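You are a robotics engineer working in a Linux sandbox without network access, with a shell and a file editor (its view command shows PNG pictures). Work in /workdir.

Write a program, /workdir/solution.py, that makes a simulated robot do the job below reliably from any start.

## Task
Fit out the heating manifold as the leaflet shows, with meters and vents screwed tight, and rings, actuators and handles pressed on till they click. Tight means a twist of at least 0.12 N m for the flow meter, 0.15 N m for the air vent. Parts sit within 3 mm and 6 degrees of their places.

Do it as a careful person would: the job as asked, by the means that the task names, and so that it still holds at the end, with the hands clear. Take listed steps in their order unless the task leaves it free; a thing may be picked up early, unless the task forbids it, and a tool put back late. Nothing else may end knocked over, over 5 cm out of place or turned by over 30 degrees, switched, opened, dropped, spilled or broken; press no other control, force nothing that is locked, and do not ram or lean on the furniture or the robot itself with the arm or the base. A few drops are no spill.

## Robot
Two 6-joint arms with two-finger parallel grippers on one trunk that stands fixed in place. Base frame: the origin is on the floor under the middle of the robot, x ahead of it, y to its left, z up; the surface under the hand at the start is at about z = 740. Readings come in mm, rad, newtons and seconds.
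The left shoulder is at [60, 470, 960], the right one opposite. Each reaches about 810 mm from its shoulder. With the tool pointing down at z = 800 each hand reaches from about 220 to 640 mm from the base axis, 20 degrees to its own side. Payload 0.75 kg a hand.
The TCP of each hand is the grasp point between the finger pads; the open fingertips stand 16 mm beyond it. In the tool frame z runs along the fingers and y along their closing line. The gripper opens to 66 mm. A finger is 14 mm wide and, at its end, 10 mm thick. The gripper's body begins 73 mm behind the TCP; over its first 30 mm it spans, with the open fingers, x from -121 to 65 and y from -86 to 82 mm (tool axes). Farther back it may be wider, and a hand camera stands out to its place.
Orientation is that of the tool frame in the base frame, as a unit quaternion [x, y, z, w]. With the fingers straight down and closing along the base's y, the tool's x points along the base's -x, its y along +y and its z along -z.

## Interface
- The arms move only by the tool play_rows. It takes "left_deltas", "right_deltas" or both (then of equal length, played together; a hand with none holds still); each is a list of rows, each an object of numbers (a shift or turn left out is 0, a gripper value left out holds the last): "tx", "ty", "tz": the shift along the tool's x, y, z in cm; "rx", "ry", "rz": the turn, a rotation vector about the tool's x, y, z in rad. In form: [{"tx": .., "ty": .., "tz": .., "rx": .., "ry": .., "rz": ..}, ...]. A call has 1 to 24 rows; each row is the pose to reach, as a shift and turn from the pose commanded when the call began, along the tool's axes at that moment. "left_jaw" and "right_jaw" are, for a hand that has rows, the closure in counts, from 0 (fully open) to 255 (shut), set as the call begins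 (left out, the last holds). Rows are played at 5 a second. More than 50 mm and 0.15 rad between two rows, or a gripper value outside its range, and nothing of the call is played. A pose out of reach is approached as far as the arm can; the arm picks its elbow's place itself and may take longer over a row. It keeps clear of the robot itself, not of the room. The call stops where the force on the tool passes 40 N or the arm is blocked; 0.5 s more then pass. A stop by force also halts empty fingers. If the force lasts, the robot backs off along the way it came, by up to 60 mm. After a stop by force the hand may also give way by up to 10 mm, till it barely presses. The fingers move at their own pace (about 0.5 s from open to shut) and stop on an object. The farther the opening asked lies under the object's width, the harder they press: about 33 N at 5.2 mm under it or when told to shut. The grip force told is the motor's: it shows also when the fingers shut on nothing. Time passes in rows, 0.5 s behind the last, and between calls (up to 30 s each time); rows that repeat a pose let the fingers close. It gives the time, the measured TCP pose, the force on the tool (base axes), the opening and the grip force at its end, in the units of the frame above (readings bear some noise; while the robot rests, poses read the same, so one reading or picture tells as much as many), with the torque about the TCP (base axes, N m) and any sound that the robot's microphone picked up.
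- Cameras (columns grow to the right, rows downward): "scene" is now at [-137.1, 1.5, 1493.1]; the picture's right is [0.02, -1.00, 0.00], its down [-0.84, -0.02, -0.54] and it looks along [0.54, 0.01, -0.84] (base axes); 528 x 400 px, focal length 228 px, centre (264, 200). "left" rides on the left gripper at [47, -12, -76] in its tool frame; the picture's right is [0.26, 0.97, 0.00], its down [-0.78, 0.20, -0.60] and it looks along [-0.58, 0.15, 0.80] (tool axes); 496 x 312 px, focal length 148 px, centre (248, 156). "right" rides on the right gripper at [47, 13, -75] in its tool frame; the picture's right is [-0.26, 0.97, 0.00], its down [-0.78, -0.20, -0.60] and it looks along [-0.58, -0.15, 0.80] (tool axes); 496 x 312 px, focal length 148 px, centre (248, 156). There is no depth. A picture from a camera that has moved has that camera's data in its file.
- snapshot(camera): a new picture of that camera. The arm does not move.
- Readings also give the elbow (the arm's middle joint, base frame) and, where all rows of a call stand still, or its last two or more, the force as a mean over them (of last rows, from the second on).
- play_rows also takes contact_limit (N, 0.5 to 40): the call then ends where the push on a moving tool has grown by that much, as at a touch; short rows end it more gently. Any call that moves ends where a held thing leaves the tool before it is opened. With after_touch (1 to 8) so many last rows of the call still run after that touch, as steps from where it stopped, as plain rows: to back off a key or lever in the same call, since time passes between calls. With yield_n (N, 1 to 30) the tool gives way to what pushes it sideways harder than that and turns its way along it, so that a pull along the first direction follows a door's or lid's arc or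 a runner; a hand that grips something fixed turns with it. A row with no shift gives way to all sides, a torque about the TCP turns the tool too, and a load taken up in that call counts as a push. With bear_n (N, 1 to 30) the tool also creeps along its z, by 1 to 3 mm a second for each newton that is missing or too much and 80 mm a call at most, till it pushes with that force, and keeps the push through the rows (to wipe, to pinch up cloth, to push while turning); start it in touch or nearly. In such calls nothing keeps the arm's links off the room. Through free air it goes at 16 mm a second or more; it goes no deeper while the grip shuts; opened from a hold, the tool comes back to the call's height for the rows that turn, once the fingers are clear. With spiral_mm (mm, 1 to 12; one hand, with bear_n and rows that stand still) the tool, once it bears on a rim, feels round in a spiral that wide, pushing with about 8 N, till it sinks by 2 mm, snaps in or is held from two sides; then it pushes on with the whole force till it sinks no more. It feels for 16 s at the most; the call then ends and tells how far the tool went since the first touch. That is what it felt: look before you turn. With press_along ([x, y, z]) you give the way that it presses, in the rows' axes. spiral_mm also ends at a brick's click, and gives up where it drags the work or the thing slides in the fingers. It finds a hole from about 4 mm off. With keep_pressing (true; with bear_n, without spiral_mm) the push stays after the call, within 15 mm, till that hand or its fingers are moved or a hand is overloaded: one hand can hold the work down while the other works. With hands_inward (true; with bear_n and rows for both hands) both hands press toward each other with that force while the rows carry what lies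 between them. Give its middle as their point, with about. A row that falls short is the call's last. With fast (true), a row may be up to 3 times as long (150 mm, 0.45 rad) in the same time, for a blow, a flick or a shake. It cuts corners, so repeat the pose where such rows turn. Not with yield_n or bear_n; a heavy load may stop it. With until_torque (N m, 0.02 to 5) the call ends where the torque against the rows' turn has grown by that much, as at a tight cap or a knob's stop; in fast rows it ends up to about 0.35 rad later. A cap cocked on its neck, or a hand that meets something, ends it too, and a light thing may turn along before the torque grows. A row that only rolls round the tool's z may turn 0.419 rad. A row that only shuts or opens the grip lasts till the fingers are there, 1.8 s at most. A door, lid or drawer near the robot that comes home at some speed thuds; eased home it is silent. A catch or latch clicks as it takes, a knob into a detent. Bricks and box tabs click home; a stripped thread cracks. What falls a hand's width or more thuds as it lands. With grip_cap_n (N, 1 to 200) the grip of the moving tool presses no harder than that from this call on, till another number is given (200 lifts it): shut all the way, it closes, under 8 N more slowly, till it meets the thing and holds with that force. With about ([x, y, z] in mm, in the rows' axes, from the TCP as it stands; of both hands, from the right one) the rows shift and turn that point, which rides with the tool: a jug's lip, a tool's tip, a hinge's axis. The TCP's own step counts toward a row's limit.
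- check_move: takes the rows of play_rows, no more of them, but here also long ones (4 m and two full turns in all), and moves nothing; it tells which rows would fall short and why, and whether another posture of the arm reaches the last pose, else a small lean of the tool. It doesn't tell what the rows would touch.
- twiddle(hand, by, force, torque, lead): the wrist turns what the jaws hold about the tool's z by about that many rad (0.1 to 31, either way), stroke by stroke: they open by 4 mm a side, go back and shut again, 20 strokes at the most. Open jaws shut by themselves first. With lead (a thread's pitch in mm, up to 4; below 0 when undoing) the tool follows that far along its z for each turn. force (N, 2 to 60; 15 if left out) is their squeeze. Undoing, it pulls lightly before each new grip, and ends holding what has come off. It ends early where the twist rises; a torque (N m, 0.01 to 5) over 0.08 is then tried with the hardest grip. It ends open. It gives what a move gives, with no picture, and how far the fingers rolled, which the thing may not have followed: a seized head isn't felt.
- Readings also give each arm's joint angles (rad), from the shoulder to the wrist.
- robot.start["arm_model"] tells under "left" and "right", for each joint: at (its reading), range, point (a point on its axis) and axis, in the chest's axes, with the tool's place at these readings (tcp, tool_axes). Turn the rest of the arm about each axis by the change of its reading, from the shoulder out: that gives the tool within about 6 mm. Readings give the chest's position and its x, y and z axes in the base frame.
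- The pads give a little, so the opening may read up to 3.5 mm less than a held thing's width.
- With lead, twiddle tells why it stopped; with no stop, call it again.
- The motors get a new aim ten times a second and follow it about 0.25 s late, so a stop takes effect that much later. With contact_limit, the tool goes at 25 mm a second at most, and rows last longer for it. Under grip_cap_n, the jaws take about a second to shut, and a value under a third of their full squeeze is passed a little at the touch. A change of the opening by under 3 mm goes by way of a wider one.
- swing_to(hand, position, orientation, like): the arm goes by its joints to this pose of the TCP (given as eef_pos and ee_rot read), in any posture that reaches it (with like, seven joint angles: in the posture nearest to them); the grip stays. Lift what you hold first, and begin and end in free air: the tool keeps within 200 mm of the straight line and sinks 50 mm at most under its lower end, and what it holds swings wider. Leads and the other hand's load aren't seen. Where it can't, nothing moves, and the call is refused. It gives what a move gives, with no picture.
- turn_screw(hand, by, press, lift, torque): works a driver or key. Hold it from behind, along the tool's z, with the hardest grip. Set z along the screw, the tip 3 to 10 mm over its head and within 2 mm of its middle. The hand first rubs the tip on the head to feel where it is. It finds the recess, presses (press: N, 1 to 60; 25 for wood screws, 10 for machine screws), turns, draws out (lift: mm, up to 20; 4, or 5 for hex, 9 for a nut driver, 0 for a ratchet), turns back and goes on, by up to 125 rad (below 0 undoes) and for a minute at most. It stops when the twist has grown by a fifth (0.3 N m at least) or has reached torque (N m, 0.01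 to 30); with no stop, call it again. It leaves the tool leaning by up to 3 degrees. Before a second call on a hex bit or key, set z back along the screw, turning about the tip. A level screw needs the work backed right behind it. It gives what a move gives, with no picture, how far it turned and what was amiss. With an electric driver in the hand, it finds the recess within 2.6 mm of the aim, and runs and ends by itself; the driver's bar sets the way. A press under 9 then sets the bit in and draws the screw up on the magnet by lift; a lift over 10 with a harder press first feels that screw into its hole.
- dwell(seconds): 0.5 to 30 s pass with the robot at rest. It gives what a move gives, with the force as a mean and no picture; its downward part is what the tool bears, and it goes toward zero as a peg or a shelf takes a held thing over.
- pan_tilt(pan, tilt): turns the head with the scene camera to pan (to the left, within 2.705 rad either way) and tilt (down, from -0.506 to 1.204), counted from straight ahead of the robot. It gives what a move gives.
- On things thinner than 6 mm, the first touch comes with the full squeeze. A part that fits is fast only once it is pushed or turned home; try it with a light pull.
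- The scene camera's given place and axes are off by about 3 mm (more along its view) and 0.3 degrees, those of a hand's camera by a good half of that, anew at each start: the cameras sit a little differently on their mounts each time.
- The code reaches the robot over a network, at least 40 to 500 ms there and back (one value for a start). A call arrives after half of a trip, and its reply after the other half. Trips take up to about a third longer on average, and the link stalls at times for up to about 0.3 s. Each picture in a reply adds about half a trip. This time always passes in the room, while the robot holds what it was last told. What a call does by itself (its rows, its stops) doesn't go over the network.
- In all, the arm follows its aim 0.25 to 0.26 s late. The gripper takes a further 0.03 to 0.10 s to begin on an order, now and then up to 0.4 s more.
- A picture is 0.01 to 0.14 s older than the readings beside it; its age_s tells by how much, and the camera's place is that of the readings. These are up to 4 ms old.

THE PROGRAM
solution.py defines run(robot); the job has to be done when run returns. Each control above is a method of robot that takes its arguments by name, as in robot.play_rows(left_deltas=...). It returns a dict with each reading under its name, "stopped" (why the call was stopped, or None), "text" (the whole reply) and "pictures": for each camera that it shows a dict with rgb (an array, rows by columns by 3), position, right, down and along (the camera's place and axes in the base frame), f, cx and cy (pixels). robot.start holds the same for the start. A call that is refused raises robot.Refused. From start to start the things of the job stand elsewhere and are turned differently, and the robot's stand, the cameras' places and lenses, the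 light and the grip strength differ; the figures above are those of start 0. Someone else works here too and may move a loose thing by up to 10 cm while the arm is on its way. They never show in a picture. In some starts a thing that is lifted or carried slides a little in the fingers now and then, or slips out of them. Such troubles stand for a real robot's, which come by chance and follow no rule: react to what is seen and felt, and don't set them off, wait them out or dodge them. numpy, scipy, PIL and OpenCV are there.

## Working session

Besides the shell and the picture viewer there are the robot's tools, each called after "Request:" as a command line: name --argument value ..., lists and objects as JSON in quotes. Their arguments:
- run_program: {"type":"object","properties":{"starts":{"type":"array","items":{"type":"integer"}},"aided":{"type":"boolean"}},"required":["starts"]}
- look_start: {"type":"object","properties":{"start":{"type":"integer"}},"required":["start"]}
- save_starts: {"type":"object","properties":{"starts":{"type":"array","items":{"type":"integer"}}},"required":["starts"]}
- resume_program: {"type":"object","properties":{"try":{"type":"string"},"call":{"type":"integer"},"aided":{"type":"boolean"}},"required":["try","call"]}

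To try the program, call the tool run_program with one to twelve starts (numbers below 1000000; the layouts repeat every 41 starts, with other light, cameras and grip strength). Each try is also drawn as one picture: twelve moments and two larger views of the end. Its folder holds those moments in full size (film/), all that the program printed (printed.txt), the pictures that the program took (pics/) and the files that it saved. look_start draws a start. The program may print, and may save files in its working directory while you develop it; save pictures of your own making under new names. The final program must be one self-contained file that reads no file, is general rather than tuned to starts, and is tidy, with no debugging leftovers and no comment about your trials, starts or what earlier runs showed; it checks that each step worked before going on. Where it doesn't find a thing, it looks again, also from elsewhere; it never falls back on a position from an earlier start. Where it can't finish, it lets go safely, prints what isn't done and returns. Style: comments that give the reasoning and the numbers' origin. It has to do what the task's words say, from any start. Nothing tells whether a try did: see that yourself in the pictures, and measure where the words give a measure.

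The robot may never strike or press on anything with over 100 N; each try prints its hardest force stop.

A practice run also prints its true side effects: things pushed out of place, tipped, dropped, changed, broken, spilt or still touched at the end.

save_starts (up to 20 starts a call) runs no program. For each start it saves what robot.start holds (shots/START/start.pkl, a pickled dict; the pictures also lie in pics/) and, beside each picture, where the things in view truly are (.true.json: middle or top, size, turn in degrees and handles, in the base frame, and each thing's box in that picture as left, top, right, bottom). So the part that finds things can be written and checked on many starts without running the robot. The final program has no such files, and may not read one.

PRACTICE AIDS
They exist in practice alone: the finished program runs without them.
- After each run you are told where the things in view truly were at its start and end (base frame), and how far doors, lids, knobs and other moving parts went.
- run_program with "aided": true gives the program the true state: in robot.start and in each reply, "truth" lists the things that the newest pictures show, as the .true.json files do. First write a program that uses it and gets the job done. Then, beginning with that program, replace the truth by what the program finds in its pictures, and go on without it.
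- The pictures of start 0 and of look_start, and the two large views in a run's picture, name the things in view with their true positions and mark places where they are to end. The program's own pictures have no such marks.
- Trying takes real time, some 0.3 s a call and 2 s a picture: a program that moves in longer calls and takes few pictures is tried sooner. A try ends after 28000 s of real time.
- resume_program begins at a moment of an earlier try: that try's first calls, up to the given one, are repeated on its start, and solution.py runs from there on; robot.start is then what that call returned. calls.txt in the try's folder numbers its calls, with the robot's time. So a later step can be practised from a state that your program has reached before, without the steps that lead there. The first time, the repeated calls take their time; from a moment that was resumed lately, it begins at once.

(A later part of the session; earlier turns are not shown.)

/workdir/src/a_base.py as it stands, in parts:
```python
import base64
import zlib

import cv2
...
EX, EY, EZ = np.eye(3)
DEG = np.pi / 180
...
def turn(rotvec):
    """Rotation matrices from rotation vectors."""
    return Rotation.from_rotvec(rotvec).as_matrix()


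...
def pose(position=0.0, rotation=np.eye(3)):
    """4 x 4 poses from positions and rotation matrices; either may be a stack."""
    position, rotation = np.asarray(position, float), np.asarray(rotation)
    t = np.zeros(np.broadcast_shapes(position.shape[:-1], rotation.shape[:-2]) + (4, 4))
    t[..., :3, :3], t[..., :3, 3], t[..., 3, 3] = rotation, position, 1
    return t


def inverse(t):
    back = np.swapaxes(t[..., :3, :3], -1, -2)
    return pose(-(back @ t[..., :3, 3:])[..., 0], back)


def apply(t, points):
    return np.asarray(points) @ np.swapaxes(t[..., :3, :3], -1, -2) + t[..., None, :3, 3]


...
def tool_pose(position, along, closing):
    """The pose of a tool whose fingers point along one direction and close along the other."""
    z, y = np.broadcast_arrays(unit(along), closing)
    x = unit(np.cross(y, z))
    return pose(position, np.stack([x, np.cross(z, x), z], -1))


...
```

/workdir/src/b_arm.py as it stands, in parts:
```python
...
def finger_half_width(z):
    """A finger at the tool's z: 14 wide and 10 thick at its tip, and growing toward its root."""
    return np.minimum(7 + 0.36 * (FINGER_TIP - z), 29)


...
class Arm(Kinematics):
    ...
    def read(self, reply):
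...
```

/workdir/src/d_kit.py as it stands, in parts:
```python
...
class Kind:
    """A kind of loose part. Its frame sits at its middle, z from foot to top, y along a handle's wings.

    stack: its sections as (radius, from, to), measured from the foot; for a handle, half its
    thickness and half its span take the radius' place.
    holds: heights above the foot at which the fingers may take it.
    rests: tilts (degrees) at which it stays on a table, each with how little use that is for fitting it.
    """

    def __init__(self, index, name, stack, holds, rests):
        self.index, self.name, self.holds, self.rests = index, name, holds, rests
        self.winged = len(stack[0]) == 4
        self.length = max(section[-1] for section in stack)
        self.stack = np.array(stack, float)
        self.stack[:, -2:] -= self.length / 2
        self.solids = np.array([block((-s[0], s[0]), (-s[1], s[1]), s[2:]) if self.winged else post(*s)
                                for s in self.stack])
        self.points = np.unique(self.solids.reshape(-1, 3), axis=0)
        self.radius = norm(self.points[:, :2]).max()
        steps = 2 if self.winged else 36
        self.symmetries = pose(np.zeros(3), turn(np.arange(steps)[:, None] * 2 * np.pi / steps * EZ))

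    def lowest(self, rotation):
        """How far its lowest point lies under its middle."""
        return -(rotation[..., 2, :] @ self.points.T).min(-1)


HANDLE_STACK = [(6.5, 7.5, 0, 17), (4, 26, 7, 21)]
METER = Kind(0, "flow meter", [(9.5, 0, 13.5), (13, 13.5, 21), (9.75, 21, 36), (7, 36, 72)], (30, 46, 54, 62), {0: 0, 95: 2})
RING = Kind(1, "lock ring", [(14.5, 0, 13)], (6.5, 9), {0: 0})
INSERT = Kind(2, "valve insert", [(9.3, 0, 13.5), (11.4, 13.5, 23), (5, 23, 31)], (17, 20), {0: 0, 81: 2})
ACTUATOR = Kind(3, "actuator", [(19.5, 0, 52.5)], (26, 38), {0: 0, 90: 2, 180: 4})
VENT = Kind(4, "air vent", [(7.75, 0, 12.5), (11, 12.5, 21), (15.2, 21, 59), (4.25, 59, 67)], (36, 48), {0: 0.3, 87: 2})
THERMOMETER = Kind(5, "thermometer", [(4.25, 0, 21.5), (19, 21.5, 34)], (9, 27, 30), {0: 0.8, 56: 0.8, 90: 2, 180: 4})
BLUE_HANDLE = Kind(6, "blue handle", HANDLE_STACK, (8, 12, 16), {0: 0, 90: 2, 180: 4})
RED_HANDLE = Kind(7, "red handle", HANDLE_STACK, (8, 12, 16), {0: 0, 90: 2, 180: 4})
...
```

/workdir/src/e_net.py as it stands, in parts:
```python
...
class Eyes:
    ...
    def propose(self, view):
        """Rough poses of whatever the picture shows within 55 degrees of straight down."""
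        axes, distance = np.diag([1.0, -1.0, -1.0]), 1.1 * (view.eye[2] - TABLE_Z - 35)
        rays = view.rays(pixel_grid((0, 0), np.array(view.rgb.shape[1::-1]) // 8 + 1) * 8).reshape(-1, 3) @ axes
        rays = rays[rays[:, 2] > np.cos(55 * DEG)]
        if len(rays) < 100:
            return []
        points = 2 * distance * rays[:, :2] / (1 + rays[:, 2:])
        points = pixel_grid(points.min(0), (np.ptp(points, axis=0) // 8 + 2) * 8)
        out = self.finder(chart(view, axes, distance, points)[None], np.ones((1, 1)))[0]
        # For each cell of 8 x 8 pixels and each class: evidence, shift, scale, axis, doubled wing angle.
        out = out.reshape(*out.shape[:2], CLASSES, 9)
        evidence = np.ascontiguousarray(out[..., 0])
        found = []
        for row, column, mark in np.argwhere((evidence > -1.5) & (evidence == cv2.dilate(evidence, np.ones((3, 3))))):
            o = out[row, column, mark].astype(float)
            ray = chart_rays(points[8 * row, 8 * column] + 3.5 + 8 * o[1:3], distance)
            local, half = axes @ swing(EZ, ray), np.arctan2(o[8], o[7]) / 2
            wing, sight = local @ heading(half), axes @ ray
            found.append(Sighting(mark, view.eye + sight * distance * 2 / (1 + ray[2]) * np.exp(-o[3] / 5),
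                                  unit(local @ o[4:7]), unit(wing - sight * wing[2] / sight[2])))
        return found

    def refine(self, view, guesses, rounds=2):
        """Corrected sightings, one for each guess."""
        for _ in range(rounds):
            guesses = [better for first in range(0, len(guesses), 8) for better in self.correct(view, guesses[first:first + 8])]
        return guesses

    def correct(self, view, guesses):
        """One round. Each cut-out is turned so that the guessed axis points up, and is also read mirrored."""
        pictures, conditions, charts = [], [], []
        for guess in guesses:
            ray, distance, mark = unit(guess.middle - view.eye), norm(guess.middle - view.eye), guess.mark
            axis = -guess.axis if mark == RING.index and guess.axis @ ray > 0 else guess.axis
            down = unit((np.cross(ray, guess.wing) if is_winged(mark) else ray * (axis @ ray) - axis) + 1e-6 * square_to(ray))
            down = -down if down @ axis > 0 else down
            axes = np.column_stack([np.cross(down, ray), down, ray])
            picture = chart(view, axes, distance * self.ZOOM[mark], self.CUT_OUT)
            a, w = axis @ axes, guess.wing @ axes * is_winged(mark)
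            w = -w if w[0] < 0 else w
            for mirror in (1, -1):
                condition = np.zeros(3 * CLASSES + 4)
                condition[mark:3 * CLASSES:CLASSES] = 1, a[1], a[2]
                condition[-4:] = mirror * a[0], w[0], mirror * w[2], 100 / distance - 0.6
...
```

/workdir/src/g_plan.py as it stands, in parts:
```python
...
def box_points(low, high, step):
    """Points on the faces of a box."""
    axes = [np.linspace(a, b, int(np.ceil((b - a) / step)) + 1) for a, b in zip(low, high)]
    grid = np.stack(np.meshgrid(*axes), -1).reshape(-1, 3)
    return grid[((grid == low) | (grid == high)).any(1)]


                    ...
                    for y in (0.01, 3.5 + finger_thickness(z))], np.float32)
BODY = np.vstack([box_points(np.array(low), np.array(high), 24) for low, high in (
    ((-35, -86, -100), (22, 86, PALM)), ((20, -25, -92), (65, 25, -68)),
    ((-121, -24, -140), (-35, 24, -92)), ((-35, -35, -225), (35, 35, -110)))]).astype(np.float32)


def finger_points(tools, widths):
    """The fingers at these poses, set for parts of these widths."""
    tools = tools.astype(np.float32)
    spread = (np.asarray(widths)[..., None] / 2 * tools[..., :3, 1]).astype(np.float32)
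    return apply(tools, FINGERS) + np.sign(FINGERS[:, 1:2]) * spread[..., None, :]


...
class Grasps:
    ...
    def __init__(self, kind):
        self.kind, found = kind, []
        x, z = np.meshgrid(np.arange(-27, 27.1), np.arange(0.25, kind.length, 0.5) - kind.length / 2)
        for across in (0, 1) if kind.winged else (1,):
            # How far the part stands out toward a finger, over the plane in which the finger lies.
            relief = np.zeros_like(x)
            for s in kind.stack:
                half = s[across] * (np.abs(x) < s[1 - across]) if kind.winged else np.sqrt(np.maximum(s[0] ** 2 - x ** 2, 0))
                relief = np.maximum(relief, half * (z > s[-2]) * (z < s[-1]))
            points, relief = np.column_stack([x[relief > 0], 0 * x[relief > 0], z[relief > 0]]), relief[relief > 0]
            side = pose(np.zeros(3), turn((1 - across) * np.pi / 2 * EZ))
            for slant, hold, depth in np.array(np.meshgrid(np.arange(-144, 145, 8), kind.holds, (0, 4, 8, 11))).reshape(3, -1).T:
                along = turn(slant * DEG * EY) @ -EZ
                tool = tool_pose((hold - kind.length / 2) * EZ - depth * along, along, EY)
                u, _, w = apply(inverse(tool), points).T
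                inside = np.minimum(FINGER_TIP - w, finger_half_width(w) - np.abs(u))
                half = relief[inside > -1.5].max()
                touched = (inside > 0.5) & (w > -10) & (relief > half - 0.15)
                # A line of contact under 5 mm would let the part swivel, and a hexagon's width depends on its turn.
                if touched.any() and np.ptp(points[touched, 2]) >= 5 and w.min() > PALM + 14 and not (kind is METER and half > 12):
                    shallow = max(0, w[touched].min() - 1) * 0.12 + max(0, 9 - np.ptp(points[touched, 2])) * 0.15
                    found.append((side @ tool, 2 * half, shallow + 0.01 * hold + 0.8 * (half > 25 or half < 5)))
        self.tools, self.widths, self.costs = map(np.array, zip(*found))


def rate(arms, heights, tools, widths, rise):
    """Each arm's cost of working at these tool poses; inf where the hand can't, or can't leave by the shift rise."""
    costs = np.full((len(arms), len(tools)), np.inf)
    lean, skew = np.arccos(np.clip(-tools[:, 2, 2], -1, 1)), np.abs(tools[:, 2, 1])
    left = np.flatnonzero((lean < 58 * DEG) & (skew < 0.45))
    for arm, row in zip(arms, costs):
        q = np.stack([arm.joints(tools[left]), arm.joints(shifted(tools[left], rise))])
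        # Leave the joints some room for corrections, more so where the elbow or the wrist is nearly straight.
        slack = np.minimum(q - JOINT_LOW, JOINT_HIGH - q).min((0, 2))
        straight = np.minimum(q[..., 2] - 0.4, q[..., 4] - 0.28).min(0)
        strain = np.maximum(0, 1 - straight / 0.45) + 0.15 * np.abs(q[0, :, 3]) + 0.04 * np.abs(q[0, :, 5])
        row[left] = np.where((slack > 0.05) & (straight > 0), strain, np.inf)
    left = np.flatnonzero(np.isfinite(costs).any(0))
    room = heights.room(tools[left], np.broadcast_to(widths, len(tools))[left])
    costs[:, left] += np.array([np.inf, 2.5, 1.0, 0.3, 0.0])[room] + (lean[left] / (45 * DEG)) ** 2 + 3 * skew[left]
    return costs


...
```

View /workdir/v/g.png

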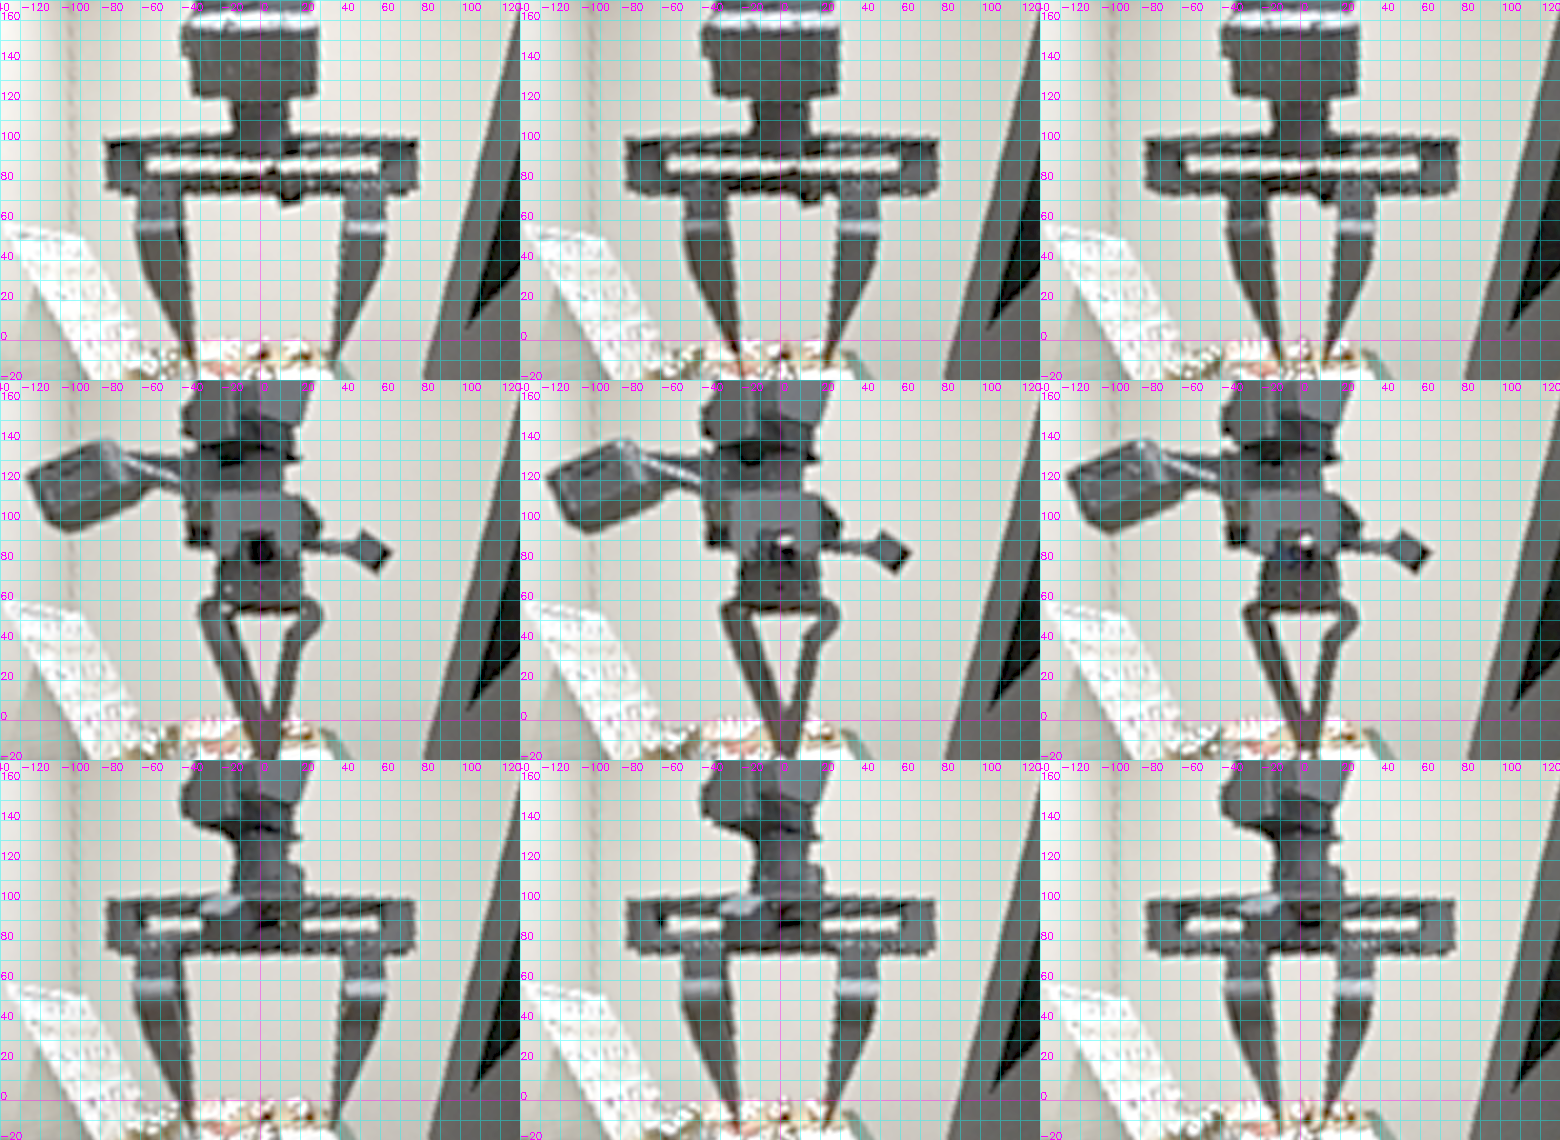

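```bash
cd /workdir; python - <<'E'
p='src/g_plan.py'; s=open(p).read()
a=s.index("BODY = np.vstack"); b=s.index("def finger_points")
s=s[:a]+'''BODY = np.vstack([box_points(np.array(low), np.array(high), 24) for low, high in (
    ((-20, -84, -80), (20, 84, PALM)), ((35, -22, -73), (58, 22, -72)), ((64, -22, -90), (65, 22, -83)),
    ((-103, -24, -95), (-38, 24, -94)), ((-121, -24, -135), (-120, 24, -116)),
    ((-38, -35, -225), (32, 35, -90)))]).astype(np.float32)
BODY = BODY[np.unique(np.round(BODY / 12), axis=0, return_index=True)[1]]


'''+s[b:]
a=s.index("        self.kind, found = kind, []"); b=s.index("def rate(")
s=s[:a]+'''        found = []
        x, z = np.meshgrid(np.arange(-27, 27.1), np.arange(0.25, kind.length, 0.5) - kind.length / 2)
        # A handle may be held across its thickness, at the hub or on a wing, or by the wings' ends.
        for across, aside in ((0, 0), (0, -19), (0, 19), (1, 0)) if kind.winged else ((1, 0),):
            # How far the part stands out toward a finger, over the plane in which the finger lies.
            relief = np.zeros_like(x)
            for s in kind.stack:
                half = s[across] * (np.abs(x) < s[1 - across]) if kind.winged else np.sqrt(np.maximum(s[0] ** 2 - x ** 2, 0))
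                relief = np.maximum(relief, half * (z > s[-2]) * (z < s[-1]))
            points, relief = np.column_stack([x[relief > 0], 0 * x[relief > 0], z[relief > 0]]), relief[relief > 0]
            side = pose(np.zeros(3), turn((1 - across) * np.pi / 2 * EZ))
            for slant, hold, depth in itertools.product(range(-144, 145, 8), kind.holds, (0, 4, 8, 11, 14.5)):
                along = turn(slant * DEG * EY) @ -EZ
                tool = tool_pose(aside * EX + (hold - kind.length / 2) * EZ - depth * along, along, EY)
                u, _, w = apply(inverse(tool), points).T
                inside = np.minimum(FINGER_TIP - w, finger_half_width(w) - np.abs(u))
                half = relief[inside > -1.5].max()
                touched = (inside > 0.5) & (w > -10) & (relief > half - 0.15)
                if not touched.any() or w.min() < PALM + 14:
                    continue
                # A short line of contact lets the part swivel, and one near the pad's rim may be missed.
                line, margin = np.ptp(points[touched, 2]), inside[touched].max()
                if line >= 5 and margin >= 2.4:
                    # Thin stems and wings, a handle's span and a hexagon's corners are poor holds.
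                    poor = half > 25 or half < 5 or (kind is METER and half > 12)
                    found.append((side @ tool, 2 * half, 0.25 * max(0, 6 - margin) + 0.15 * max(0, 9 - line)
                                  + 0.01 * abs(hold - kind.holds[0]) + 0.8 * poor + 0.05 * abs(aside)))
        self.tools, self.widths, self.costs = map(np.array, zip(*found))


'''+s[b:]
s=s.replace("(skew < 0.45)","(skew < 0.7)").replace("3 * skew[left]","1.5 * skew[left]")
open(p,'w').write(s)
p='src/a_base.py'; s=open(p).read(); s=s.replace("import base64\n","import base64\nimport itertools\n"); open(p,'w').write(s)
p='src/d_kit.py'; s=open(p).read()
s=s.replace("(30, 46, 54, 62)","(48, 56, 66, 30, 17, 3)").replace("(4.25, 59, 67)], (36, 48)","(4.25, 59, 67)], (40, 52, 27)").replace("(9, 27, 30)","(27, 30, 9)").replace("(26, 38)","(36, 24)").replace("(8, 12, 16)","(12, 8, 16)")
s=s.replace("holds: heights above the foot at which the fingers may take it.","holds: heights above the foot at which the fingers may take it, the best first.")
open(p,'w').write(s)
E
time python tplan.py 100 101 102 103 106 109 112 113
```

```text
{'flow meter': 696, 'lock ring': 369, 'valve insert': 359, 'actuator': 370, 'air vent': 555, 'thermometer': 456, 'blue handle': 1903, 'red handle': 1903, 'inlet cap': 370} 1.022124713
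100 [401.5  95. ] 16s  metL88:15.9>95 > . . > . . > . > . > . > . > . . > . > . > . > . . . > . > . et cL40:3.3. et cL48:2.9.
101 [401.5  95. ] 11s . > . . > . > . > . . > . > . . > . > . . r veR96:8.5>87 . . . . 
  FAIL red handle on the red bar at -153 [-43.5 118.   24.1] tilt 0 lean 1438 reach 988 body 1166 fingers 0 reach+body 786 reach+fingers 0 all 0 take inf
 et cL40:3.3. et cL32:3.1.
102 [451.5  45. ] 11s . . > . > . > . > . > . > . > . . . . . . > . > . . > . et cR16:6.6>0 et cR56:3.5. et cR48:2.6.
103 [501.5 145. ] 10s . . > . > . > . > . > . > . > . > . > . > . > . > . . . 
  FAIL blue handle on the blue bar at -153 [ 118.5  -192.     10.25] tilt 0 lean 1438 reach 100 body 26 fingers 106 reach+body 0 reach+fingers 2 all 0 take inf
 . et cL56:5.3. .
106 [451.5 145. ] 14s  metR96:13.3>95  metR56:3.4. > . > . > . > . 
  FAIL lock ring on the red bar at -50 [-154.5   -56.      6.25] tilt 0 lean 7524 reach 6752 body 2387 fingers 18 reach+body 2343 reach+fingers 18 all 0 take inf
 . > . > . . > . > . . r veR48:3.2. . ometL48:3.1. . > . et cL40:3.0. et cL32:2.8.
109 [451.5  -5. ] 12s . > . > . . . > . > . > . > . . > . > . . . . > . handR104:12.3>90 > . . et cR48:2.9. .
112 [451.5 145. ] 11s . . > . > . . > . > . > . > . . > . > . . > . . ometL48:3.0. . 
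  FAIL red handle on the red bar at -153 [-90.5  190.     6.75] tilt 90 lean 418 reach 418 body 331 fingers 0 reach+body 331 reach+fingers 0 all 0 take inf
 et cL40:4.3. .
113 [451.5  95. ] 14s .  metL48:8.8>0 . > . > . > . > . inseL80:10.0>81 > . . > . > . > . > . . . . . . > . et cR0:6.9>0 et cR56:4.3. et cL32:2.8.
real	2m6.538s
user	1m35.144s
sys	0m4.813s
```

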